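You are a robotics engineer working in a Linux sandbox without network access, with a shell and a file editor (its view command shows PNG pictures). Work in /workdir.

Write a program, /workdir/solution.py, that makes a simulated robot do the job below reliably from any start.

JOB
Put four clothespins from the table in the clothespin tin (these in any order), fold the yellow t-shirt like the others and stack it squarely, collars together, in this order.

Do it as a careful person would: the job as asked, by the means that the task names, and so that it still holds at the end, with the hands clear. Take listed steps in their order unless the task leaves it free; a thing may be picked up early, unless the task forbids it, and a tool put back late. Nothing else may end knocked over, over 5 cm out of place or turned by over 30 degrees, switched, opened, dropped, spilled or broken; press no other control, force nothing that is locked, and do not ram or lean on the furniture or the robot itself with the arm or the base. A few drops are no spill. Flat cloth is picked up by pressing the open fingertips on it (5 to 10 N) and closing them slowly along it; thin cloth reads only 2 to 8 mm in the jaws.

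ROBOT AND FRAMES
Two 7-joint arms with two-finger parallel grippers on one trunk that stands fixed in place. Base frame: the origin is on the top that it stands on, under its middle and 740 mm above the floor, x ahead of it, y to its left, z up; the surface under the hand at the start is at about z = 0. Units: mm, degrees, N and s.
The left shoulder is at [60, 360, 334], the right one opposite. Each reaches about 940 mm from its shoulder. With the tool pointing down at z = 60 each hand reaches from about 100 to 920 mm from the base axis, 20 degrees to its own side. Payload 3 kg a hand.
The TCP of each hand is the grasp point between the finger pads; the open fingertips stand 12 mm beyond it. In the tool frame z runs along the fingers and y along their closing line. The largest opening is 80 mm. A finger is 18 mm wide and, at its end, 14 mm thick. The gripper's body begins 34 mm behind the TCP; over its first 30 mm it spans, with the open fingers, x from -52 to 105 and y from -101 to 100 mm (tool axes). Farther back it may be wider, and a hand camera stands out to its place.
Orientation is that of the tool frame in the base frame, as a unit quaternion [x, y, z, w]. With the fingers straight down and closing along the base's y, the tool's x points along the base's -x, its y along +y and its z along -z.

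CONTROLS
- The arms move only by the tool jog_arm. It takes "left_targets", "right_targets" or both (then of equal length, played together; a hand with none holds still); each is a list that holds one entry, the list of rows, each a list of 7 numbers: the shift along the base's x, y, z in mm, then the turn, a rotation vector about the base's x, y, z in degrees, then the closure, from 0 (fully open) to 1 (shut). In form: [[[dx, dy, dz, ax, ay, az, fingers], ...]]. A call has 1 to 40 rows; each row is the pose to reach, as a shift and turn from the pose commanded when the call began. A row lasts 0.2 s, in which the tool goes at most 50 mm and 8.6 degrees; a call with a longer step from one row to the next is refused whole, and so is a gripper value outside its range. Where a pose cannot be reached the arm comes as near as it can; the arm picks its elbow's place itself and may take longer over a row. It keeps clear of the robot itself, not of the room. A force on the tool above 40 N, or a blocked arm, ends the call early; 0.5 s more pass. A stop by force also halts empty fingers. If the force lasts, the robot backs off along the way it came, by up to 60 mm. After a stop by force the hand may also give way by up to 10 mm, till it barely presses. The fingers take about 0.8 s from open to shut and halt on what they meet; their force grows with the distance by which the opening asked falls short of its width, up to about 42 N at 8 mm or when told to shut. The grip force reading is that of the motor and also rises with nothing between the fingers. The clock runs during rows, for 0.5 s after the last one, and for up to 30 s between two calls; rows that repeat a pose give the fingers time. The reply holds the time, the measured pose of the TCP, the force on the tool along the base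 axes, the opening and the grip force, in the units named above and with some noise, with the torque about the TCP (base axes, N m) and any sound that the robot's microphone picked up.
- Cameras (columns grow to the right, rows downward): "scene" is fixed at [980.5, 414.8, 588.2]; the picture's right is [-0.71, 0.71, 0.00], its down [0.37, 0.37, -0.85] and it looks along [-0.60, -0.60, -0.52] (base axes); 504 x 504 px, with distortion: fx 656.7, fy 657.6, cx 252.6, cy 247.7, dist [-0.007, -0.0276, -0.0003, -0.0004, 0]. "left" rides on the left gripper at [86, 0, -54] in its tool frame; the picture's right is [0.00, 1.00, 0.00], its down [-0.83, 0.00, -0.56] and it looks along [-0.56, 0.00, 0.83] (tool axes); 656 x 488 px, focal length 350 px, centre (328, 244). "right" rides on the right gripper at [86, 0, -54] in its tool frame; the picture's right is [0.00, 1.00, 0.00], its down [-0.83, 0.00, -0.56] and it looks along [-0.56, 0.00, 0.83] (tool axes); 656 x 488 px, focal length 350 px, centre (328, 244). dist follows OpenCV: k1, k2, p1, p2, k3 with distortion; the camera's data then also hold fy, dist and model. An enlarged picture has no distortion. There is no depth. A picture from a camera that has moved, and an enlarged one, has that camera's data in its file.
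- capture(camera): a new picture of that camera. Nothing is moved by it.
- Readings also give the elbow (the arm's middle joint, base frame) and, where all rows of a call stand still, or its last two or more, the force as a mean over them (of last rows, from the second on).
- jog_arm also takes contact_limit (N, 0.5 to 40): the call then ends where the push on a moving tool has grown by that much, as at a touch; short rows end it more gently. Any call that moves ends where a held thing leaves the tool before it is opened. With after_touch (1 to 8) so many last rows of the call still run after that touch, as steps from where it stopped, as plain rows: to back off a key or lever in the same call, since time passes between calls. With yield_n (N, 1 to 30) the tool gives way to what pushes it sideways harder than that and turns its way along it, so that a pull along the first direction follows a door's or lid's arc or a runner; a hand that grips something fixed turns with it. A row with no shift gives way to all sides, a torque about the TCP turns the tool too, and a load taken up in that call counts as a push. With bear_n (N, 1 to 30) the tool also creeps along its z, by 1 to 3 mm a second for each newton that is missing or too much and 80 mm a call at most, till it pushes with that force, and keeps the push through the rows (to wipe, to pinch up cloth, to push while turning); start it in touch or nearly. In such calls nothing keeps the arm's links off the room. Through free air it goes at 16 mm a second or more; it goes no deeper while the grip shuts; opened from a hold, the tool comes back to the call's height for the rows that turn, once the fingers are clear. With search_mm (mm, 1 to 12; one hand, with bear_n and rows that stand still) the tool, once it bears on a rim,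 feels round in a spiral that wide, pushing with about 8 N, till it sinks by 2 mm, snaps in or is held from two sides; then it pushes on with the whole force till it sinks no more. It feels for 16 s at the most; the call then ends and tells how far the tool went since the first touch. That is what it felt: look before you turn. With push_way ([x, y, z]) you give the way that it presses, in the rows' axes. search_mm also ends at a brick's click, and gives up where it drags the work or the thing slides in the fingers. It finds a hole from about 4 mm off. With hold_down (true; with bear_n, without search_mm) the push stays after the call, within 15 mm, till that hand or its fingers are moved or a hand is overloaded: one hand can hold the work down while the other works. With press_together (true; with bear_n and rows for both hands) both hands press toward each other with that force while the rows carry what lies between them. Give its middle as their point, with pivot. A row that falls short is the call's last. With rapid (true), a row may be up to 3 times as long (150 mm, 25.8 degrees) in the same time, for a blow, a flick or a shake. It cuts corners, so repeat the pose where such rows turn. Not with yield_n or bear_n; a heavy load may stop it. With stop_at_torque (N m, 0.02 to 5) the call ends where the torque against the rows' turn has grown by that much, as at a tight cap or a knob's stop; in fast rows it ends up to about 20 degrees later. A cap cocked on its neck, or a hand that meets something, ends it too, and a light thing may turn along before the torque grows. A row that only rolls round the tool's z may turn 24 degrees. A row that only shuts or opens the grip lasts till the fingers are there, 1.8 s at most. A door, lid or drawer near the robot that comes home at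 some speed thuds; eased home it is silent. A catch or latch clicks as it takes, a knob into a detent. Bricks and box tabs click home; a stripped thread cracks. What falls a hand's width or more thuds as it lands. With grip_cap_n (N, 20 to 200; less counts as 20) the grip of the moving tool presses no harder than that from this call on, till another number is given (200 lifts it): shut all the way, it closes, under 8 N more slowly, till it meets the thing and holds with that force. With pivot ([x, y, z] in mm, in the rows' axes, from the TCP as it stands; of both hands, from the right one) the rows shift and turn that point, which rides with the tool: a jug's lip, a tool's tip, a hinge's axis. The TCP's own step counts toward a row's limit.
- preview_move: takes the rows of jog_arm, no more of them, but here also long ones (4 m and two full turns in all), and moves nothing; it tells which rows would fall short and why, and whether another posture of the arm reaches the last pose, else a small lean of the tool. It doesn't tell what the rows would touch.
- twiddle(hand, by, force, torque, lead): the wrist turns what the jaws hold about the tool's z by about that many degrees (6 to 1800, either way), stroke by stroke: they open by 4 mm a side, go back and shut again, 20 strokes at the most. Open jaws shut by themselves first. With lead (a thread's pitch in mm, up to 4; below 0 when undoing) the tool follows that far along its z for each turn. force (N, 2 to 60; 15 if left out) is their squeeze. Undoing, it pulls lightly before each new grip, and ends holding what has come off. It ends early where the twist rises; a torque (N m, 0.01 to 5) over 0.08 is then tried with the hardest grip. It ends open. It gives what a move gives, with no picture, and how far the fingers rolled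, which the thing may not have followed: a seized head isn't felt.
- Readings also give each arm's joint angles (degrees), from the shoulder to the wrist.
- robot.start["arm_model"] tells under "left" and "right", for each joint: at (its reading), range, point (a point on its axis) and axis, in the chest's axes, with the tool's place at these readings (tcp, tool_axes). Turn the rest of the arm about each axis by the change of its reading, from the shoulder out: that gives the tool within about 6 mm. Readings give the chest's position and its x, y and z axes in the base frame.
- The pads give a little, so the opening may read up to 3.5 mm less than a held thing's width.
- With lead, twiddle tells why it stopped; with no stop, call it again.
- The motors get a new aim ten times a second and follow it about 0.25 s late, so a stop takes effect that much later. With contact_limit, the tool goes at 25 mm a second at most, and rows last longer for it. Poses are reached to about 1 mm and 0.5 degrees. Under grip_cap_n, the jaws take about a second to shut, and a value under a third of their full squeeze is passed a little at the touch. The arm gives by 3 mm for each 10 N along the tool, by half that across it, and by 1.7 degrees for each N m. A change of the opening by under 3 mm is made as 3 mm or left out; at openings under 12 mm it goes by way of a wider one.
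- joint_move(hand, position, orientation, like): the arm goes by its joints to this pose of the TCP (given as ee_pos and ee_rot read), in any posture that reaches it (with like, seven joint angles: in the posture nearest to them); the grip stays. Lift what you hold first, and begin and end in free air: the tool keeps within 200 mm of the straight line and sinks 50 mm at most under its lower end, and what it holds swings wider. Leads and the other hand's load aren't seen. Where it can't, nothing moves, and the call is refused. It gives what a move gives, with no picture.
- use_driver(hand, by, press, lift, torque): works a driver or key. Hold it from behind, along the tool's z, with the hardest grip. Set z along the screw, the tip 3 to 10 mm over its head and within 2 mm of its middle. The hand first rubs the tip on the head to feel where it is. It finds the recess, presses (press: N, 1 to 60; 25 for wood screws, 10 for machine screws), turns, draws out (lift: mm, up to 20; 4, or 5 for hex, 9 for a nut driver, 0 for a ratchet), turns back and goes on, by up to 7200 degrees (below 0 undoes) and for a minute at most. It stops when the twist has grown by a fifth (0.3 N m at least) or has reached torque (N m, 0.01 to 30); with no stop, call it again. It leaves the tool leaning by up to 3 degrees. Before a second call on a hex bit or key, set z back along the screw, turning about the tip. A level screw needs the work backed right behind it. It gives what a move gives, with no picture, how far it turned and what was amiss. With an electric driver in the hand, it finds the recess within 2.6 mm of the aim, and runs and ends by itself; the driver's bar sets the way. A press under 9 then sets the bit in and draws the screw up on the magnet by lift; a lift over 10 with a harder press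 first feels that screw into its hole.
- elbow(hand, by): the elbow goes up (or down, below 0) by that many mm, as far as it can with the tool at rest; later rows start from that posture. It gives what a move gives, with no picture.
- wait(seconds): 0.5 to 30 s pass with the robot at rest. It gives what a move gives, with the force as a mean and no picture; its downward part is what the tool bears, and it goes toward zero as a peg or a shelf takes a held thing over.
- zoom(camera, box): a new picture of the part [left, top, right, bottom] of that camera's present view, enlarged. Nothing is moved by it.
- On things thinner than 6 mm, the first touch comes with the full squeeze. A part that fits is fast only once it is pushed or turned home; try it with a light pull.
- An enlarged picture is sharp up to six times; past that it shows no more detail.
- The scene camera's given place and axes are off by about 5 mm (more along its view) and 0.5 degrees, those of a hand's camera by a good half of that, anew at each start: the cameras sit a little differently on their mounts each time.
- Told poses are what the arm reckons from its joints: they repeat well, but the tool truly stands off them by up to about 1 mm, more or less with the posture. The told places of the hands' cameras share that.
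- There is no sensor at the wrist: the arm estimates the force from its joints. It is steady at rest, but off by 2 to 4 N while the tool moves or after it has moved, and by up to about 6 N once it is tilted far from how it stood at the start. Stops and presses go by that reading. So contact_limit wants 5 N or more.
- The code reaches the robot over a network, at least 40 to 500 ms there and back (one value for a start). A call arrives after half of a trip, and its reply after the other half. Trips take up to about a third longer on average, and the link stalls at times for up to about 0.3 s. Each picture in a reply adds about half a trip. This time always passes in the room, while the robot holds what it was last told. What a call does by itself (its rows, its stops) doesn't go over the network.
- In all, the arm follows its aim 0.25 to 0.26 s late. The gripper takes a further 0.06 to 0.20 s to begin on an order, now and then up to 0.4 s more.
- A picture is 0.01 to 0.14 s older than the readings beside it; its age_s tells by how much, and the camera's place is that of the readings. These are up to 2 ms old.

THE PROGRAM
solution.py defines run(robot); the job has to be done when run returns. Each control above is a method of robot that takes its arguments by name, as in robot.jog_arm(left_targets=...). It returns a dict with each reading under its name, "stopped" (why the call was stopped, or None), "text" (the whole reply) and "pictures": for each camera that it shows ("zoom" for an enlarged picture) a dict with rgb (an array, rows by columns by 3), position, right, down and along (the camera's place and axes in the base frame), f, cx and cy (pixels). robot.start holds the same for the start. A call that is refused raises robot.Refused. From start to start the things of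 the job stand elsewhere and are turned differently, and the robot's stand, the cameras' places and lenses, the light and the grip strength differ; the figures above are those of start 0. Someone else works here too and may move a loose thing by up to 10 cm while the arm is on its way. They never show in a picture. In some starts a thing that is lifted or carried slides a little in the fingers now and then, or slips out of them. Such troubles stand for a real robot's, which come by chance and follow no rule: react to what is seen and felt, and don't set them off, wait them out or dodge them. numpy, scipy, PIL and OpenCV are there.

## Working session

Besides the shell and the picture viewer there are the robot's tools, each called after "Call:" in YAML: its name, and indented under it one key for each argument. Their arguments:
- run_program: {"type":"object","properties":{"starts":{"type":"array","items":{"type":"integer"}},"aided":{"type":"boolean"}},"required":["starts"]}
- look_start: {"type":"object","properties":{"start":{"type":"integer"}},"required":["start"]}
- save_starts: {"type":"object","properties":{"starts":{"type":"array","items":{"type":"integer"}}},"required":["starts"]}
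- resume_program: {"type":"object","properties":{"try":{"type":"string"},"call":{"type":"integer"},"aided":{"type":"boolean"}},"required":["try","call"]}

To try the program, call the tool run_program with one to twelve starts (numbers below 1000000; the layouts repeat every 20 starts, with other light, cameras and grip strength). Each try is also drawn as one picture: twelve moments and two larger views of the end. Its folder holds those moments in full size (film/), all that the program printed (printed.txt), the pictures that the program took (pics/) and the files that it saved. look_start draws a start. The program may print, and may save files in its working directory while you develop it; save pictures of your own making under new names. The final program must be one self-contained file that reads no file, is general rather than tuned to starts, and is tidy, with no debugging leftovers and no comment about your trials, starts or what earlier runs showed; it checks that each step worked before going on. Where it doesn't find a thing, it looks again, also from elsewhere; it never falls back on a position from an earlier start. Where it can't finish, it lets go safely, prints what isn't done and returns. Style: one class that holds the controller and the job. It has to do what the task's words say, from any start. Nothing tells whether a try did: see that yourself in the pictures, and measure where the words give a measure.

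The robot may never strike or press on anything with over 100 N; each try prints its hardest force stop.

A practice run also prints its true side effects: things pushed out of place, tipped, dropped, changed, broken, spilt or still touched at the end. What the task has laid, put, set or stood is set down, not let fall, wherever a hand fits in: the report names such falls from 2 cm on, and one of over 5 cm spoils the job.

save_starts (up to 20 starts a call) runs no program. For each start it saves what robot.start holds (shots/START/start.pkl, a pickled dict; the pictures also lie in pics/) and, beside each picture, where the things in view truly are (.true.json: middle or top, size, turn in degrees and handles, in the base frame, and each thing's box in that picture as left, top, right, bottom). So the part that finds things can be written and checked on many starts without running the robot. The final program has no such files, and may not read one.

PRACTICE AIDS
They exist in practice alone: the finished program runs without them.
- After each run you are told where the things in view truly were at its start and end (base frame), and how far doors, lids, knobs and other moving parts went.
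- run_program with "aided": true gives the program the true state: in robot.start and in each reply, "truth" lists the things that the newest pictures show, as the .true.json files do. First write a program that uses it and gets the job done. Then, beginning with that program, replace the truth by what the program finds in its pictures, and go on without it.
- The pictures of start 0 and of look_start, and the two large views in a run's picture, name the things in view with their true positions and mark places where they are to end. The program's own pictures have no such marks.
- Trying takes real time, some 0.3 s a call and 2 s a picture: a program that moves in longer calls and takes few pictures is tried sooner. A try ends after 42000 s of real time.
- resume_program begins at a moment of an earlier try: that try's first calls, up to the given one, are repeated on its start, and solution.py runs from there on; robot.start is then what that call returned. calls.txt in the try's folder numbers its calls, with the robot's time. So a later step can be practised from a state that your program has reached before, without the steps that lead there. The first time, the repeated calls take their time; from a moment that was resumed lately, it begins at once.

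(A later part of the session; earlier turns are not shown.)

```bash
cd /workdir; wc -l dev/job.py
```

```text
1018 dev/job.py
```

```bash
cd /workdir; sed -n 1,420p dev/job.py
```

```text
"""Put the clothespins in their tin, then fold the yellow t-shirt and stack it on the pile.

Lengths are in mm and angles in degrees, in the base frame.  A hand's yaw is the heading from
its camera to its fingers; the fingers close across that heading.
"""
import cv2
import numpy as np
from scipy.interpolate import CubicHermiteSpline
from scipy.spatial.transform import Rotation

SIDE = {'left': 1, 'right': -1}
OTHER = {'left': 'right', 'right': 'left'}
SHOULDER = np.array([60.0, 360.0, 333.0])
CAMERA = np.array([86.0, 0.0, -54.0])
FINGER_ROW = 330                        # below this row a hand camera shows the fingers
TIP = 12                                # height of the TCP when the fingertips touch the table
TABLE = (130, 724, -404, 780)           # the part of the table top to work on: x and y limits
PIN = (106, 16)
TIN = (150, 85)
TIN_HEIGHT = 50
TIN_PARK = np.array([365.0, -347.0])    # where the tin waits while the shirt needs the table
PILE = (229, 189)
PILE_HEIGHT = 42
STRIP = (432, 183)                      # the shirt with its sides folded in; it widens on the pile
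PATIENCE = 1200                         # seconds after which the folding is not begun anew
REST_JOINTS = (0, -17, 0, 143, 0, 52, -60)
# Half of the flat shirt's outline, as (way from the hem, way from the middle line).
SHIRT = np.array([(0, 159), (250, 157), (233, 192), (313, 244), (387, 138), (427, 54), (410, 0)])


class Housework:
    """The controller of both arms and the job they do."""

    def __init__(self, robot):
        self.robot = robot
        self.now = robot.start
        self.aim = {hand: dict(self.present(hand), opening=80.0) for hand in SIDE}
        self.camera_shift = {hand: self.finger_offset(robot.start['pictures'][hand])
                             for hand in SIDE}
        self.errors = RuntimeError, robot.Refused
        self.tin = self.tin_home = None     # these are frames: a middle and a heading
        self.pile = self.pile_home = None
        self.pile_under_shirt = None        # the pile's frame as seen from the shirt that hides it

    # ------------------------------------------------------------------ geometry

    @staticmethod
    def way(heading):
        """The unit vector in the table's plane with this heading."""
        return np.array([np.cos(np.radians(heading)), np.sin(np.radians(heading))])

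    @staticmethod
    def heading(vector):
        return np.degrees(np.arctan2(vector[1], vector[0]))

    @staticmethod
    def nearest(angle, to, period=180):
        """The angle, give or take whole periods, that lies nearest to another."""
        return to + (angle - to + period / 2) % period - period / 2

    @staticmethod
    def upright(yaw, pitch=0):
        """Fingers down; a positive pitch swings them toward the camera's side."""
        return Rotation.from_euler('ZY', [yaw, pitch + 180], degrees=True)

    def orientation(self, hand, at, yaw, pitch):
        """The tool's orientation; with no pitch given it leans as little as its reach needs."""
        if pitch is not None:
            return self.upright(yaw, pitch)
        out = np.array(at[:2]) - SHOULDER[:2] * (1, SIDE[hand])
        leans = np.radians(sorted(range(-50, 70), key=abs))
        wrist_out = np.linalg.norm(out) - 207 * np.sin(leans) - 88 * np.cos(leans)
        wrist_up = at[2] + 207 * np.cos(leans) - 88 * np.sin(leans) - SHOULDER[2]
        span = np.hypot(wrist_out, wrist_up)
        lean = leans[np.argmax((wrist_out > 170) & (span > 215) & (span < 675))]
        axis = np.array([out[1], -out[0], 0]) / np.linalg.norm(out)
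        return Rotation.from_rotvec(axis * lean) * self.upright(yaw)

    # ------------------------------------------------------------------ moving

    def place(self, hand):
        return np.array(self.now[hand + '_ee_pos'], float)

    def turn(self, hand):
        return Rotation.from_quat(self.now[hand + '_ee_rot'])

    def width(self, hand):
        return self.now[hand + '_grip_width']

    def present(self, hand):
        """The aim that keeps a hand where it is."""
        facing = self.heading(self.turn(hand).apply([0, 1, 0])) - 90
        return dict(at=self.place(hand), yaw=self.nearest(facing, -60 * SIDE[hand], 360), pitch=None)

    def jog(self, rows, **options):
        """Play rows for one hand or both; tells whether the call ran to its end."""
        targets = {hand + '_targets': [np.asarray(r, float).tolist()] for hand, r in rows.items()}
        self.now = self.robot.jog_arm(**targets, **options)
        return not self.now['stopped']

    def plan(self, legs, step):
        """The poses and openings, row by row, that lead each hand through the legs."""
        hands = [hand for hand in SIDE if any(hand in leg for leg in legs)]
        track = {hand: [(self.place(hand), self.turn(hand), self.aim[hand]['opening'])]
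                 for hand in hands}
        for leg in legs:
            spans, count = {}, 1
            for hand in hands:
                aim = self.aim[hand]
                at, turn, opening = track[hand][-1]
                swing = np.radians([0, 0, leg.get(hand, {}).get('yaw', aim['yaw']) - aim['yaw']])
                aim.update(leg.get(hand, {}))
                shift = tilt = np.zeros(3)
                if {'at', 'yaw', 'pitch'} & set(leg.get(hand, ())):
                    goal = self.orientation(hand, aim['at'], aim['yaw'], aim['pitch'])
                    shift = aim['at'] - at
                    tilt = (goal * (Rotation.from_rotvec(swing) * turn).inv()).as_rotvec()
                spans[hand] = shift, swing, tilt, aim['opening'] - opening
                spin = np.degrees(np.linalg.norm(swing + tilt))
                count = max(count, int(max(np.linalg.norm(shift) / step, spin / 8.1)) + 1)
            for hand, (shift, swing, tilt, widen) in spans.items():
                at, turn, opening = track[hand][-1]
                track[hand] += [(at + shift * t,
                                 Rotation.from_rotvec(tilt * t) * Rotation.from_rotvec(swing * t) * turn,
                                 opening + widen * t) for t in np.arange(1, count + 1) / count]
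        return track

    def move(self, *legs, step=46, **options):
        """Go through legs, each {hand: changes to its aim}; tells whether no touch ended it.

        Only a move with a contact limit may be stopped.  Any other stop, and falling short
        of the goal, is an error.
        """
        track = self.plan(legs, step)
        while len(next(iter(track.values()))) > 1:
            rows = {hand: np.array([[*(at - start), *(turn * facing.inv()).as_rotvec(degrees=True),
                                     np.clip(1 - opening / 80, 0, 1)] for at, turn, opening in rest[:40]])
                    for hand, ((start, facing, _), *rest) in track.items()}
            count = min(np.cumprod(np.linalg.norm(r[:, 3:6], axis=1) < 170).sum() for r in rows.values())
            track = {hand: poses[count:] for hand, poses in track.items()}
            ended = self.jog({hand: r[:count] for hand, r in rows.items()}, **options)
            if not ended or any(np.linalg.norm(self.place(hand) - poses[0][0]) > 20
                                for hand, poses in track.items()):
                for hand in track:
                    self.aim[hand].update(self.present(hand), pitch=self.aim[hand]['pitch'])
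                if not ended and 'contact_limit' in options:
                    return False
                raise RuntimeError('a move fell short: %s' % self.now['stopped'])
        return True

    def above(self, hand, height, **changes):
        """An aim straight over the hand's present one."""
        return dict(at=(*self.aim[hand]['at'][:2], height), **changes)

    def camera_at(self, at, pitch=30):
        """An aim that puts the hand's camera at a place; at pitch 30 it looks straight down."""
        return dict(at=at - self.upright(0, pitch).apply(CAMERA), yaw=0, pitch=pitch)

    @staticmethod
    def aside(hand, yaw=60):
        """An aim out of the other hand's way and out of its view."""
        return dict(at=(480, 380 * SIDE[hand], 270), yaw=-yaw * SIDE[hand], pitch=None)

    def withdraw(self, *hands):
        """Take hands out to their own sides, and set right an elbow that has swung over."""
        hands = [hand for hand in hands if np.linalg.norm(self.place(hand) - self.aside(hand)['at']) > 5]
        if hands:
            self.move({hand: self.aside(hand) for hand in hands})
        for hand in hands:
            if abs(self.now[hand + '_joint angles'][2]) > 25:
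                self.now = self.robot.joint_move(hand=hand, position=self.now[hand + '_ee_pos'],
                                                 orientation=self.now[hand + '_ee_rot'],
                                                 like=list(REST_JOINTS))

    def let_go(self):
        """Set down whatever the hands hold and take them clear."""
        for hand in SIDE:
            self.aim[hand].update(self.present(hand))
        holding = [hand for hand in SIDE if self.aim[hand]['opening'] == 0 and self.width(hand) > 0.5]
        if holding:
            far, _, high = np.max([self.place(hand) for hand in holding], 0)
            if high > 150:
                self.move({hand: dict(at=self.place(hand) + (min(0, 540 - far), 0, 0)) for hand in holding})
                self.move({hand: self.above(hand, min(90, self.place(hand)[2])) for hand in holding})
            self.move({hand: self.above(hand, TIP + 10) for hand in holding}, contact_limit=12)
            self.move({hand: self.above(hand, self.place(hand)[2] + 4) for hand in holding},
                      {hand: dict(opening=24) for hand in holding})
        self.move({hand: self.above(hand, max(self.place(hand)[2], 130)) for hand in SIDE})
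        self.withdraw(*SIDE)

    # ------------------------------------------------------------------ seeing

    @staticmethod
    def finger_offset(picture):
        """How far the camera sits off the fingers' middle, from their mirror line."""
        grey = np.log(cv2.GaussianBlur(picture['rgb'], (0, 0), 1.2).mean(2) + 10)
        edges = np.clip(cv2.Sobel(grey, -1, 1, 0)[345:430], -0.5, 0.5)
        shifts = np.arange(-40, 41)
        likeness = [-(edges * np.roll(edges[:, ::-1], shift, 1)).sum() for shift in shifts]
        return (shifts[np.argmax(likeness)] - 1) / 2 * 105 / picture['f']

    def look(self, hand):
        picture = dict(self.robot.capture(camera=hand)['pictures'][hand])
        picture['position'] = picture['position'] - picture['right'] * self.camera_shift[hand]
        return picture

    @staticmethod
    def from_above(picture, height, area=TABLE, cell=2):
        """The picture on a level plane: log colours, which cells it shows, and their places."""
        grid = np.stack(np.meshgrid(np.arange(area[0], area[1], cell),
                                    np.arange(area[2], area[3], cell), indexing='ij'), -1)
        rays = np.dstack([grid, np.full(grid.shape[:2], height)]) - picture['position']
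        depth = np.maximum(rays @ picture['along'], 1)
        column = (picture['cx'] + picture['f'] * (rays @ picture['right']) / depth).astype('f4')
        row = (picture['cy'] + picture['f'] * (rays @ picture['down']) / depth).astype('f4')
        seen = (column > 1) & (column < picture['rgb'].shape[1] - 2) & (row > 1) & (row < FINGER_ROW)
        rgb = cv2.remap(cv2.GaussianBlur(picture['rgb'], (0, 0), 0.7), column, row, cv2.INTER_LINEAR)
        seen &= (grid[..., 0] < TABLE[1] + 12 + height) & (grid[..., 1] > TABLE[2] - 8)
        return np.log(rgb.astype('f4') + 6), seen, grid.astype(float)

    @staticmethod
    def tints(colours, seen):
        """How much redder and how much less blue than the table's wood each cell is."""
        red, warm = colours[..., 0] - colours[..., 1], colours[..., 1] - colours[..., 2]
        wood = seen & (red > 0.08) & (red < 0.55) & (warm - red < 0.25)
        if not wood.any():
            return red - 0.25, warm - 0.3
        return red - np.median(red[wood]), warm - np.median(warm[wood])

    def yellow(self, colours, seen):
        """Which cells are yellow; where the light is glaring, a pale yellow counts."""
        red, warm = self.tints(colours, seen)
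        green = np.exp(colours[..., 1])
        return ((warm - red > np.where(green > 250, 0.1, 0.22)) & ((warm > 0.12) | (green > 215))
                & (red > -0.45) & (green > 24) & seen)

    def find_boxes(self, field, grid, size, rim, headings):
        """Rate each cell as the middle of a rectangle that is set inside its rim and clear outside."""
        cell = grid[1, 0, 0] - grid[0, 0, 0]
        reach = int((np.hypot(*size) / 2 + rim + 6) / cell)
        offsets = np.dstack(np.mgrid[-reach:reach + 1, -reach:reach + 1]) * cell
        scores = []
        for heading in headings:
            outside = np.maximum(abs(offsets @ self.way(heading)) - size[0] / 2,
                                 abs(offsets @ self.way(heading + 90)) - size[1] / 2)
            inner, outer = (np.clip((rim / 2 - abs(outside - middle)) / cell + 0.5, 0, 1)
                            for middle in (-rim / 2, rim / 2 + 1))
            kernel = (inner / inner.sum() - outer / outer.sum()).astype('f4')
            scores.append(cv2.filter2D(field.astype('f4'), -1, kernel,
                                       borderType=cv2.BORDER_CONSTANT))
        return np.max(scores, 0), np.asarray(headings)[np.argmax(scores, 0)]

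    def find_box(self, field, grid, size, rim, least):
        """The middle and heading of the best such rectangle, or None if it rates too low."""
        headings = np.arange(0, 180, 4.0)
        for _ in range(2):
            score, heading = self.find_boxes(field, grid, size, rim, headings)
            best = np.unravel_index(score.argmax(), score.shape)
            headings = heading[best] + np.arange(-3, 4.0)
        return (grid[best], heading[best]) if score[best] > least else None

    def within(self, grid, box, size, margin):
        """Which places lie in a rectangle, given by its middle and heading, or near it."""
        offsets = grid - box[0]
        return ((abs(offsets @ self.way(box[1])) < size[0] / 2 + margin)
                & (abs(offsets @ self.way(box[1] + 90)) < size[1] / 2 + margin))

    @staticmethod
    def around(middle, reach):
        return middle[0] - reach, middle[0] + reach, middle[1] - reach, middle[1] + reach

    def find_tin(self, picture, area=(200, 730, -420, 200), cell=2):
        """The tin stands where both its foot and its rim would show red in the picture."""
        red = []
        for height in (2, TIN_HEIGHT):
            colours, seen, grid = self.from_above(picture, height, area, cell)
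            mask = np.uint8((self.tints(colours, seen)[0] > 0.25) & seen)
            for outline in cv2.findContours(mask, cv2.RETR_EXTERNAL, cv2.CHAIN_APPROX_SIMPLE)[0]:
                cv2.fillConvexPoly(mask, cv2.convexHull(outline), 1)
            red.append(np.where(seen, mask, np.nan))
        tin = self.find_box(np.nan_to_num(np.fmin(*red), nan=0.5), grid, TIN, 6, 0.42)
        return tin and (tin[0], self.nearest(tin[1], self.tin[1] if self.tin else 90))

    def find_pins(self, picture, near=None):
        """The middle and heading of each clothespin outside the tin, or of those near a given one.

        From close by the hand's shadow may lie on a pin, where only its tint tells it from the wood.
        """
        area, cell = (self.around(near[0], 90), 1) if near else (TABLE, 2)
        headings = near[1] + np.arange(-10, 11, 2.0) if near else np.arange(-45, 135, 4.0)
        colours, seen, grid = self.from_above(picture, PIN[1] * 0.7, area, cell)
        levels = np.uint8(colours * 45)
        levels[~seen] = np.median(levels[seen], 0)
        wood = (cv2.medianBlur(levels, 80 // cell + 1) + 0.5) / 45
        lift = colours - wood
        light = lift[..., 1] + lift[..., 2]
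        headroom = np.clip(0.6 * (np.log(261) - wood[..., 1:]).sum(2), 0.12, 0.5)
        pale = np.minimum(light, 3 * (light - 2 * lift[..., 0])) / headroom
        if near:
            pale = np.maximum(pale, (lift[..., 1] - lift[..., 0] - 0.04) / 0.08)
        score, heading = self.find_boxes(np.clip(pale, 0, 1) * seen, grid, PIN, 8, headings)
        score[self.within(grid, self.tin, TIN, 5)] = 0
        score[cv2.erode(np.uint8(seen), np.ones((30 // cell,) * 2)) == 0] = 0
        heap = cv2.erode(np.uint8(self.yellow(colours, seen)), np.ones((40 // cell,) * 2))
        score[cv2.dilate(heap, np.ones((60 // cell,) * 2)) > 0] = 0
        pins = []
        while score.max() > (0.4 if near else 0.5):
            best = np.unravel_index(score.argmax(), score.shape)
            pins.append((grid[best], heading[best]))
            score[self.within(grid, pins[-1], (160, 0), 14)] = 0
        return [pin for pin in pins if not near or self.within(pin[0], near, (70, 28), 0)]

    @staticmethod
    def largest_patch(mask):
        """The largest connected part of a mask, with its holes filled."""
        mask = cv2.morphologyEx(np.uint8(mask), cv2.MORPH_CLOSE, np.ones((5, 5)))
        mask = cv2.morphologyEx(mask, cv2.MORPH_OPEN, np.ones((3, 3)))
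        outlines = cv2.findContours(mask, cv2.RETR_EXTERNAL, cv2.CHAIN_APPROX_NONE)[0]
        mask[:] = 0
        if outlines:
            cv2.drawContours(mask, [max(outlines, key=cv2.contourArea)], 0, 1, cv2.FILLED)
        return mask > 0

    def find_shirt(self, picture, height=5):
        """The places that the yellow shirt covers, and whether its red print shows."""
        colours, seen, grid = self.from_above(picture, height, (130, 800, -420, 780))
        red, warm = self.tints(colours, seen)
        ink = (red - warm > 0.22) & (red > 0.05) & seen & ~self.within(grid, self.tin, TIN, 45)
        mask = self.largest_patch(self.yellow(colours, seen) | ink)
        if mask.sum() < 1500:
            raise RuntimeError('the yellow shirt is not in view')
        return grid[mask], (mask & ink).sum() > 110

    def local(self, places, frame):
        """Places as (along, across) in a frame that is given by its origin and heading."""
        return (places - frame[0]) @ np.array([self.way(frame[1]), self.way(frame[1] + 90)]).T

    def world(self, frame, along, across):
        return frame[0] + along * self.way(frame[1]) + across * self.way(frame[1] + 90)

    def rectangle(self, places, toward):
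        """The tightest rectangle round places, headed within 45 degrees of a heading; its size."""
        middle, _, angle = cv2.minAreaRect(np.float32(places))
        frame = np.array(middle), self.nearest(angle, toward, 90)
        return frame, np.ptp(self.local(places, frame), axis=0)

    def find_pile(self, picture):
        """The blue shirt's middle and the heading of its collar, where its outline is notched."""
        colours, seen, grid = self.from_above(picture, PILE_HEIGHT - 8, (200, 800, -200, 780))
        blue = grid[self.largest_patch((colours[..., 2] - colours[..., 0] > 0.15) & seen)]
        if len(blue) * 4 < 0.7 * PILE[0] * PILE[1]:
            return None
        frame, size = self.rectangle(blue, 0)
        frame = frame[0], frame[1] + 90 * (size[1] > size[0])
        along = self.local(blue, frame)[:, 0]
        collar_ahead = (along > along.max() - 16).sum() < (along < along.min() + 16).sum()
        return frame[0], self.nearest(frame[1] + 180 * (not collar_ahead), 180, 360)

    def find_hem(self, cloth):
        """Match the hem, the sides and the start of the sleeves to the cloth's outline.

        Gives the hem's middle with the heading to the collar, and a rating that is near 1
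        where all of them show.
        """
        cell, reach = 5, 78
        corner = cloth.mean(0) - cell * 70
        mask = np.zeros((140, 140), 'u1')
        mask[tuple(np.clip(np.rint((cloth - corner) / cell).astype(int), 0, 139).T)] = 1
        depth = sum(cv2.distanceTransform(side, cv2.DIST_L2, 3) for side in (mask, 1 - mask))
        on_rim = np.exp(-(depth * cell / 14) ** 2)
        offsets = np.dstack(np.mgrid[-reach:reach + 1, -reach:reach + 1]) * cell

        def mean(field, weights):
            return cv2.filter2D(np.float32(field), -1, np.float32(weights / weights.sum()),
                                borderType=cv2.BORDER_CONSTANT)

        def rate(heading):
            along, across = np.moveaxis(self.local(offsets, (0, heading)), -1, 0)
            out = np.maximum(-along, abs(across) - SHIRT[1, 1])
            sleeves = (abs(out - 35) < 25) & (abs(along - 290) < 58)
            score = (mean(on_rim, (abs(out) < 3) * np.clip(1 - along / 240, 0, 1))
                     + mean(mask, (out < -15) & (along < 240)) - 1
                     - np.sqrt(abs(mean(mask, (abs(out - 42) < 28) & (along < 190))))
                     + sum(np.minimum(mean(mask, sleeves & (across * side > 0)), 0.12)
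                           for side in (1, -1)))
            return score.max(), heading, corner + cell * np.array(divmod(score.argmax(), 140))

        rough = max(map(rate, range(0, 360, 6)))[1]
        score, heading, middle = max(map(rate, rough + np.arange(-3, 4)))
        return (middle, self.nearest(heading, 0, 360)), score

    @staticmethod
    def edge(flat, at):
        """How far places reach in their first coordinate, near a value of their second."""
        return flat[abs(flat[:, 1] - at) < 6, 0].max(initial=-999)

    def flaws(self, cloth, frame):
        """By how much the spread shirt's length, sides and shoulders miss the flat outline."""
        flat = self.local(cloth, frame)
        top = [self.edge(flat, across) - np.interp(abs(across), *SHIRT[:2:-1].T[::-1])
               for across in range(-120, 121, 10)]
        sides = [self.edge(flat[:, ::-1] * (side, 1), along) - SHIRT[1, 1]
                 for along in range(30, 171, 20) for side in (1, -1)]
        return -np.median(top), np.abs(sides).max(), np.abs(top - np.median(top)).max()

    def middle_line(self, cloth, frame):
        """The frame that leads from the middle of the spread shirt's hem to that of its collar."""
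        flat = self.local(cloth, frame)
        across = np.arange(-120, 121, 4)
        top = np.array([self.edge(flat, at) for at in across])

        def misfit(shift):
            rest = top - np.interp(abs(across - shift), *SHIRT[:2:-1].T[::-1])
            return np.abs(rest - np.polyval(np.polyfit(across, rest, 1), across)).mean()

        hem = self.world(frame, 0, flat[abs(flat[:, 0] - 40) < 20, 1].mean())
        collar = self.world(frame, SHIRT[-1, 0], min(range(-36, 37, 2), key=misfit))
        return hem, self.heading(collar - hem)

    # ------------------------------------------------------------------ clothespins
```

```bash
cd /workdir; sed -n 420,760p dev/job.py
```

```text
    # ------------------------------------------------------------------ clothespins

    def survey_pins(self):
        """Look down with the right hand, from elsewhere if need be; finds the tin and the pins."""
        for view in ((510, -150, 500), (450, -220, 570), (520, -20, 570)):
            self.move({'right': self.camera_at(view, 24), 'left': self.aside('left')})
            picture = self.look('right')
            tin = self.find_tin(picture)
            if tin:
                self.tin = tin
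                return self.find_pins(picture)
        raise RuntimeError('the tin is not in view')

    def best_grip(self, pin, pins):
        """How much room the other pins leave the fingers at a pin, and how far from its middle."""
        along = np.linspace(-0.5, 0.5, 15)[:, None] * PIN[0]
        others = [other[0] + along * self.way(other[1]) for other in pins if other is not pin]

        def room(shift):
            return min([np.linalg.norm(other - self.world(pin, shift, across), axis=1).min()
                        for other in others for across in (21, -21)] + [28])

        return max((room(shift) - abs(shift) / 8, shift) for shift in range(-28, 29, 7))

    def lower(self, hand, height):
        """Go down gently to a height; tells whether nothing was in the way."""
        for _ in range(2):
            self.move({hand: self.above(hand, height)}, contact_limit=12)
            if self.place(hand)[2] < height + 4:
                return True
            self.move({hand: self.above(hand, self.place(hand)[2] + 4)})
        return False

    def take_pin(self, pin, shift):
        """Pick up a pin after a close look at it; tells whether it is in the fingers.

        A finger that comes down on another pin draws that one aside.
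        """
        self.move({'right': dict(at=(*pin[0], 105), yaw=pin[1], pitch=0, opening=28)})
        found = self.find_pins(self.look('right'), pin)
        if not found:
            return False
        spot = self.world(found[0], shift, 0)
        self.move({'right': dict(at=(*spot, 70), yaw=found[0][1])})
        if not self.within(spot, self.tin, TIN, 60):
            self.move({'right': self.above('right', 34)})
        if self.lower('right', TIP + 6):
            self.move({'right': dict(opening=0)}, grip_cap_n=200)
            if 10 < self.width('right') < 21:
                return True
        elif self.place('right')[2] < TIP + 2 * PIN[1]:
            self.move({'right': self.above('right', self.place('right')[2] - 5)},
                      {'right': dict(opening=64)})
        self.move({'right': dict(opening=max(28, self.aim['right']['opening']))},
                  {'right': self.above('right', 90)})
        return False

    def hover_at_tin(self, along, across, **changes):
        """Bring the right hand over the tin, this far from its middle, checking where it is."""
        def over(along, height):
            return {'right': dict(at=(*self.world(self.tin, along, across), height),
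                                  yaw=self.tin[1], pitch=0, **changes)}

        for _ in range(3):
            self.move({'right': self.above('right', max(self.place('right')[2], 90))}, over(-8, 125))
            tin = self.find_tin(self.look('right'), self.around(self.tin[0], 130), 1)
            if tin and np.linalg.norm(tin[0] - self.tin[0]) < 20:
                self.tin = tin
                self.move(over(along, 76))
                return
            self.survey_pins()
        raise RuntimeError('the tin is not where it was seen')

    def put_pin(self, shift, count):
        """Set the held pin down in the tin, beside or on those that are there already."""
        self.hover_at_tin(shift, 9 if count % 2 else -9)
        if self.width('right') < 10:
            raise RuntimeError('a clothespin slipped out')
        self.lower('right', (35, 35, 40, 49)[min(count, 3)])
        if self.place('right')[2] > 64:
            raise RuntimeError('a clothespin did not go into the tin')
        self.move({'right': dict(opening=22)}, {'right': self.above('right', 100)})

    def fill_tin(self):
        """Put the pins in the tin, until a look from above shows none outside it."""
        pins, missed, placed = [], [], 0
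        for _ in range(24):
            try:
                pins = pins or self.survey_pins()
                if not pins and placed < 4:
                    self.move({'right': self.camera_at((560, -60, 540), 24)})
                    pins = self.find_pins(self.look('right'))
                misses = [sum(np.linalg.norm(pin[0] - at) < 15 for at in missed) for pin in pins]
                if min(misses, default=3) > 2:
                    break
                rooms, shifts = np.transpose([self.best_grip(pin, pins) for pin in pins])
                by_tin = self.within(np.array([pin[0] for pin in pins]), self.tin, TIN, 40)
                best = np.argmax(rooms - 50 * by_tin - 100 * np.array(misses))
                pin, shift = pins.pop(best), shifts[best]
                if by_tin[best] and not self.tin_home:
                    self.slide_tin(TIN_PARK, 0)
                    pins = []
                elif self.take_pin(pin, shift):
                    self.put_pin(shift, placed)
                    placed += 1
                else:
                    missed.append(pin[0])
                    pins = []
            except self.errors as trouble:
                print('Clothespins:', trouble)
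                self.let_go()
                pins = []
        if placed < 4 and pins:
            raise RuntimeError('a clothespin could not be picked up')
        if placed < 4:
            print('Only %d clothespins were seen to go into the tin, and no other is in view.' % placed)

    def slide_tin(self, middle, heading):
        """Slide the tin by its long wall to a place and heading, and check that it is there."""
        wall = 2 - TIN[1] / 2

        def carry(at, yaw, inland=0):
            at = np.array([at[0], max(at[1], TABLE[2] + inland)])
            return {'right': dict(at=(*self.world((at, yaw), 0, wall), 50), yaw=yaw)}

        for _ in range(4):
            self.hover_at_tin(0, wall, opening=24)
            self.tin_home = self.tin_home or self.tin
            if self.lower('right', 50):
                self.move({'right': dict(opening=0)})
                self.move(carry(*self.tin, 105), carry(middle, heading, 105), carry(middle, heading),
                          {'right': dict(opening=22)}, step=30)
                self.tin = middle, heading
            self.move({'right': self.above('right', 110)},
                      {'right': self.camera_at((max(middle[0], 400) + 30, middle[1] + 30, 360), 24)})
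            tin = self.find_tin(self.look('right'))
            if tin:
                self.tin = tin
            else:
                self.survey_pins()
            if np.linalg.norm(self.tin[0] - middle) < 15 and abs(self.tin[1] - heading) < 10:
                return
        raise RuntimeError('the tin could not be moved')

    # ------------------------------------------------------------------ the pile

    def look_at_pile(self):
        """Find the pile anew: by its blue shirt, or by the yellow one once that lies on it."""
        near = self.pile[0] if self.pile else np.array([530, 520])
        self.withdraw('right')
        for shift, height in (((0, 0), 480), ((-30, -90), 570), ((-30, 90), 570)):
            over = np.clip(near - (20, 0), (450, 70), (565, 600)) + shift
            self.move({'left': self.camera_at((*over, height), 16)})
            picture = self.look('left')
            if self.pile_under_shirt:
                offset, turn = self.pile_under_shirt
                top = self.rectangle(self.find_shirt(picture, PILE_HEIGHT + 15)[0], self.pile[1])[0]
                pile = self.world(top, *offset), top[1] + turn
            else:
                pile = self.find_pile(picture)
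            if pile:
                self.pile = pile
                return
        raise RuntimeError('the pile is not in view')

    def push_pile(self, middle, heading):
        """Push the bottom shirt's side with open fingers, steering it toward a place and heading.

        A push from the right begins with the right hand, and then ends where that hand's reach does.
        """
        start, facing = self.pile
        turn = 90 * np.sign(self.local(middle, self.pile)[1])
        length = np.linalg.norm(middle - start)
        curve = CubicHermiteSpline([0, 1], [start, middle],
                                   [length * self.way(end + turn) for end in (facing, heading)])
        hand = 'right' if start[1] < min(middle[1], 190) else 'left'
        shares = [share for share in np.linspace(0, 1, int(length / 20) + 2)
                  if hand == 'left' or curve(share)[1] < 250]

        def behind(share, gap=0, height=19):
            push = self.heading(curve(share, 1))
            at = curve(share) - (PILE[1] / 2 + 12 + gap) * self.way(push)
            return {hand: dict(at=(*at, height), yaw=self.nearest(push + 180, 0, 360),
                               pitch=30, opening=80)}

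        self.withdraw(OTHER[hand])
        self.move(behind(0, 40, 190), behind(0, 40, 80), behind(0, 40, 50))
        self.move(behind(0, 40), behind(0, 15), step=20)
        for _ in range(5):
            free = self.move(*map(behind, shares), contact_limit=15)
            ways = [behind(share)[hand]['at'] - self.place(hand) for share in shares]
            shares = shares[np.linalg.norm(ways, axis=1).argmin():]
            self.move(behind(shares[0], 25))
            if free:
                break
        self.move(behind(shares[0], 25, 190))
        self.pile = curve(shares[0]), self.nearest(self.heading(curve(shares[0], 1)) - turn, 180, 360)
        self.look_at_pile()

    def move_pile(self, middle, heading):
        """Push the pile sideways until it is seen to stand near enough to a place and heading."""
        self.look_at_pile()
        self.pile_home = self.pile_home or self.pile
        for _ in range(6):
            along, across = self.local(self.pile[0], (middle, heading))
            if abs(along) < 24 and abs(across) < 18 and abs(self.pile[1] - heading) < 12:
                return
            if abs(across) > max(18, abs(along) * (1 if abs(across) > 150 else 2)):
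                self.push_pile(middle, heading)
            else:
                self.push_pile(self.world(self.pile, 0, np.copysign(170, self.pile[0][1] - 300)), self.pile[1])
        raise RuntimeError('the pile could not be moved')

    # ------------------------------------------------------------------ handling cloth

    def overview(self, height=5, view=(480, 70, 590), pitch=24):
        """Clear the hands away and find the shirt from above."""
        self.withdraw(*SIDE)
        self.move({'left': self.camera_at(view, pitch)})
        return self.find_shirt(self.look('left'), height)

    def tip(self, cloth, heading, inset=20):
        """A spot just inside the cloth's farthest point along a heading."""
        reach = cloth @ self.way(heading)
        ends = cloth[reach > reach.max() - 3]
        end = ends[np.linalg.norm(ends - ends.mean(0), axis=1).argmin()]
        inward = self.heading(cloth[np.linalg.norm(cloth - end, axis=1) < 45].mean(0) - end)
        return end + inset * self.way(inward)

    def check_hold(self, *hands):
        if min(map(self.width, hands)) < 0.8:
            raise RuntimeError('the cloth is not in the fingers')

    def pinch(self, spots, height=0, opening=36, toward=None):
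        """Pinch up cloth at {hand: (place, yaw, pitch)}; tells whether every hand holds some.

        With a direction given, the finger on that side stands still and the other one gathers;
        else they gather in turns.  A bent arm presses stiffly, so it is set in touch beforehand.
        """
        def over(height, apart=0, least=0):
            return {hand: dict(at=(max(at[0], least), at[1] + apart * SIDE[hand], height), yaw=yaw,
                               pitch=pitch, opening=opening) for hand, (at, yaw, pitch) in spots.items()}

        def row(hand, count, gap):
            shift = (self.way(spots[hand][1] + 90) * 2.5 * (count % 2) if toward is None
                     else toward * (opening - max(gap, 5)) / 2 + 0.2 * (count % 2))
            return *shift, 0, 0, 0, 0, 1 - gap / 80

        legs = [over(height + 85), over(height + TIP + 8)]
        if len(spots) == 2 and min(self.place(hand)[2] for hand in SIDE) > 200:
            legs.insert(0, over(200, max(0, 280 + spots['right'][0][1] - spots['left'][0][1]), 440))
        self.move(*legs)
        bent = [hand for hand in spots if self.now[hand + '_joint angles'][3] > 138
                and self.now[hand + '_wrist_force'][2] < 3]
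        if bent and not height:
            self.move({hand: self.above(hand, TIP + 3) for hand in bent})
        gaps = [opening] * (5 if height else 2) + [*np.linspace(opening, 12, 5), 0]
        if not self.jog({hand: [row(hand, *each) for each in enumerate(gaps)] for hand in spots}, bear_n=8):
            self.jog({hand: [(0, 0, -1.5, 0, 0, 0, 1)] * 2 for hand in spots})
        for hand in spots:
            self.aim[hand].update(at=self.place(hand), opening=0)
        if all(1.75 < self.width(hand) < 15 for hand in spots):
            return True
        self.release(*spots)
        return False

    def release(self, *hands, stroke=np.zeros(2)):
        """Open the fingers and lift them off the cloth, first stroking down what they gathered."""
        self.move({hand: dict(opening=34) for hand in hands},
                  *({hand: dict(at=np.add(self.aim[hand]['at'], shift)) for hand in hands}
                    for shift in ((*stroke, 8), (0, 0, 85))))

    def pinch_pair(self, left, right, **how):
        """Pinch a spot with each hand, the fingers closing across the line between them.

        A hand leans to reach far, to keep its camera off the tin, or to let the other arm over it.
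        """
        heading = self.nearest(self.heading(left - right), 90, 360)
        spots = {}
        for hand, at, other in (('left', left, right), ('right', right, left)):
            reach = np.linalg.norm(at - SHOULDER[:2] * (1, SIDE[hand]))
            pitch = np.interp(reach, (765, 800), (0, 12))
            if self.within(at, self.tin, TIN, 120):
                pitch = 14
            elif other[0] - at[0] > 150:
                pitch = -12
            spots[hand] = at, heading - 90 - 90 * SIDE[hand], pitch
        return self.pinch(spots, **how)

    def take(self, one, other, slant=None):
        """Pinch two spots, the left hand the one that lies farther along a slant.

        With no slant given, where one spot lies behind the other the arm from across takes it.
        """
        slant = slant or (-0.3 * np.sign(one[1] + other[1]), 1)
        left, right = (one, other) if (one - other) @ slant > 0 else (other, one)
        if not self.pinch_pair(left, right):
            raise RuntimeError('the fingers missed the cloth')

    def held_line(self):
        """The middle between the hands, their distance, and the heading from right to left."""
        left, right = self.place('left')[:2], self.place('right')[:2]
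        return ((left + right) / 2, np.linalg.norm(left - right),
                self.nearest(self.heading(left - right), 90, 360))

    def pair(self, span, x, y, height, heading=90):
        """An aim for both hands with their cameras outward."""
        return {hand: dict(at=(*((x, y) + side * span / 2 * self.way(heading)), height),
                           yaw=heading - 90 - 90 * side, pitch=None) for hand, side in SIDE.items()}

    def hang(self, height, longest):
        """Lift what both hands hold until it hangs across the robot's front, and pull it taut."""
        middle, span, heading = self.held_line()
        poses = np.linspace((*middle, 60, heading), (450, 0, height, 90), 4)[1:]
        self.move({hand: self.above(hand, 60) for hand in SIDE},
                  *(self.pair(span, *pose) for pose in poses))
        if longest > span + 10:
            taut = not self.move(self.pair(longest, 450, 0, height), contact_limit=5)
            span = self.held_line()[1] - 15 if taut else longest
        self.check_hold(*SIDE)
        return span

    def lay(self, span, *path):
        """Take what both hands hold through poses (x, y, height, heading) and let it go."""
        self.move(*(self.pair(span, *pose) for pose in path))
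        self.release(*SIDE)

    # ------------------------------------------------------------------ spreading the shirt

    def lay_strip(self, hand):
        """Hang the shirt from one hand and lay it out across the table, the other hand looking."""
        side, other = SIDE[hand], OTHER[hand]
        self.move({hand: self.above(hand, 200, pitch=None), other: self.aside(other, 90)},
                  {hand: dict(at=(560, -side * 235, 530), yaw=-side * 90),
                   other: dict(at=(470, -side * 520, 270))},
                  {hand: dict(at=(560, side * 20, 275))},
                  {hand: dict(at=(560, side * 280, 26)),
                   other: dict(at=(560, -side * 220, 400), yaw=side * 90, pitch=0)})
        self.check_hold(hand)
        return self.find_shirt(self.look(other))[0]
```

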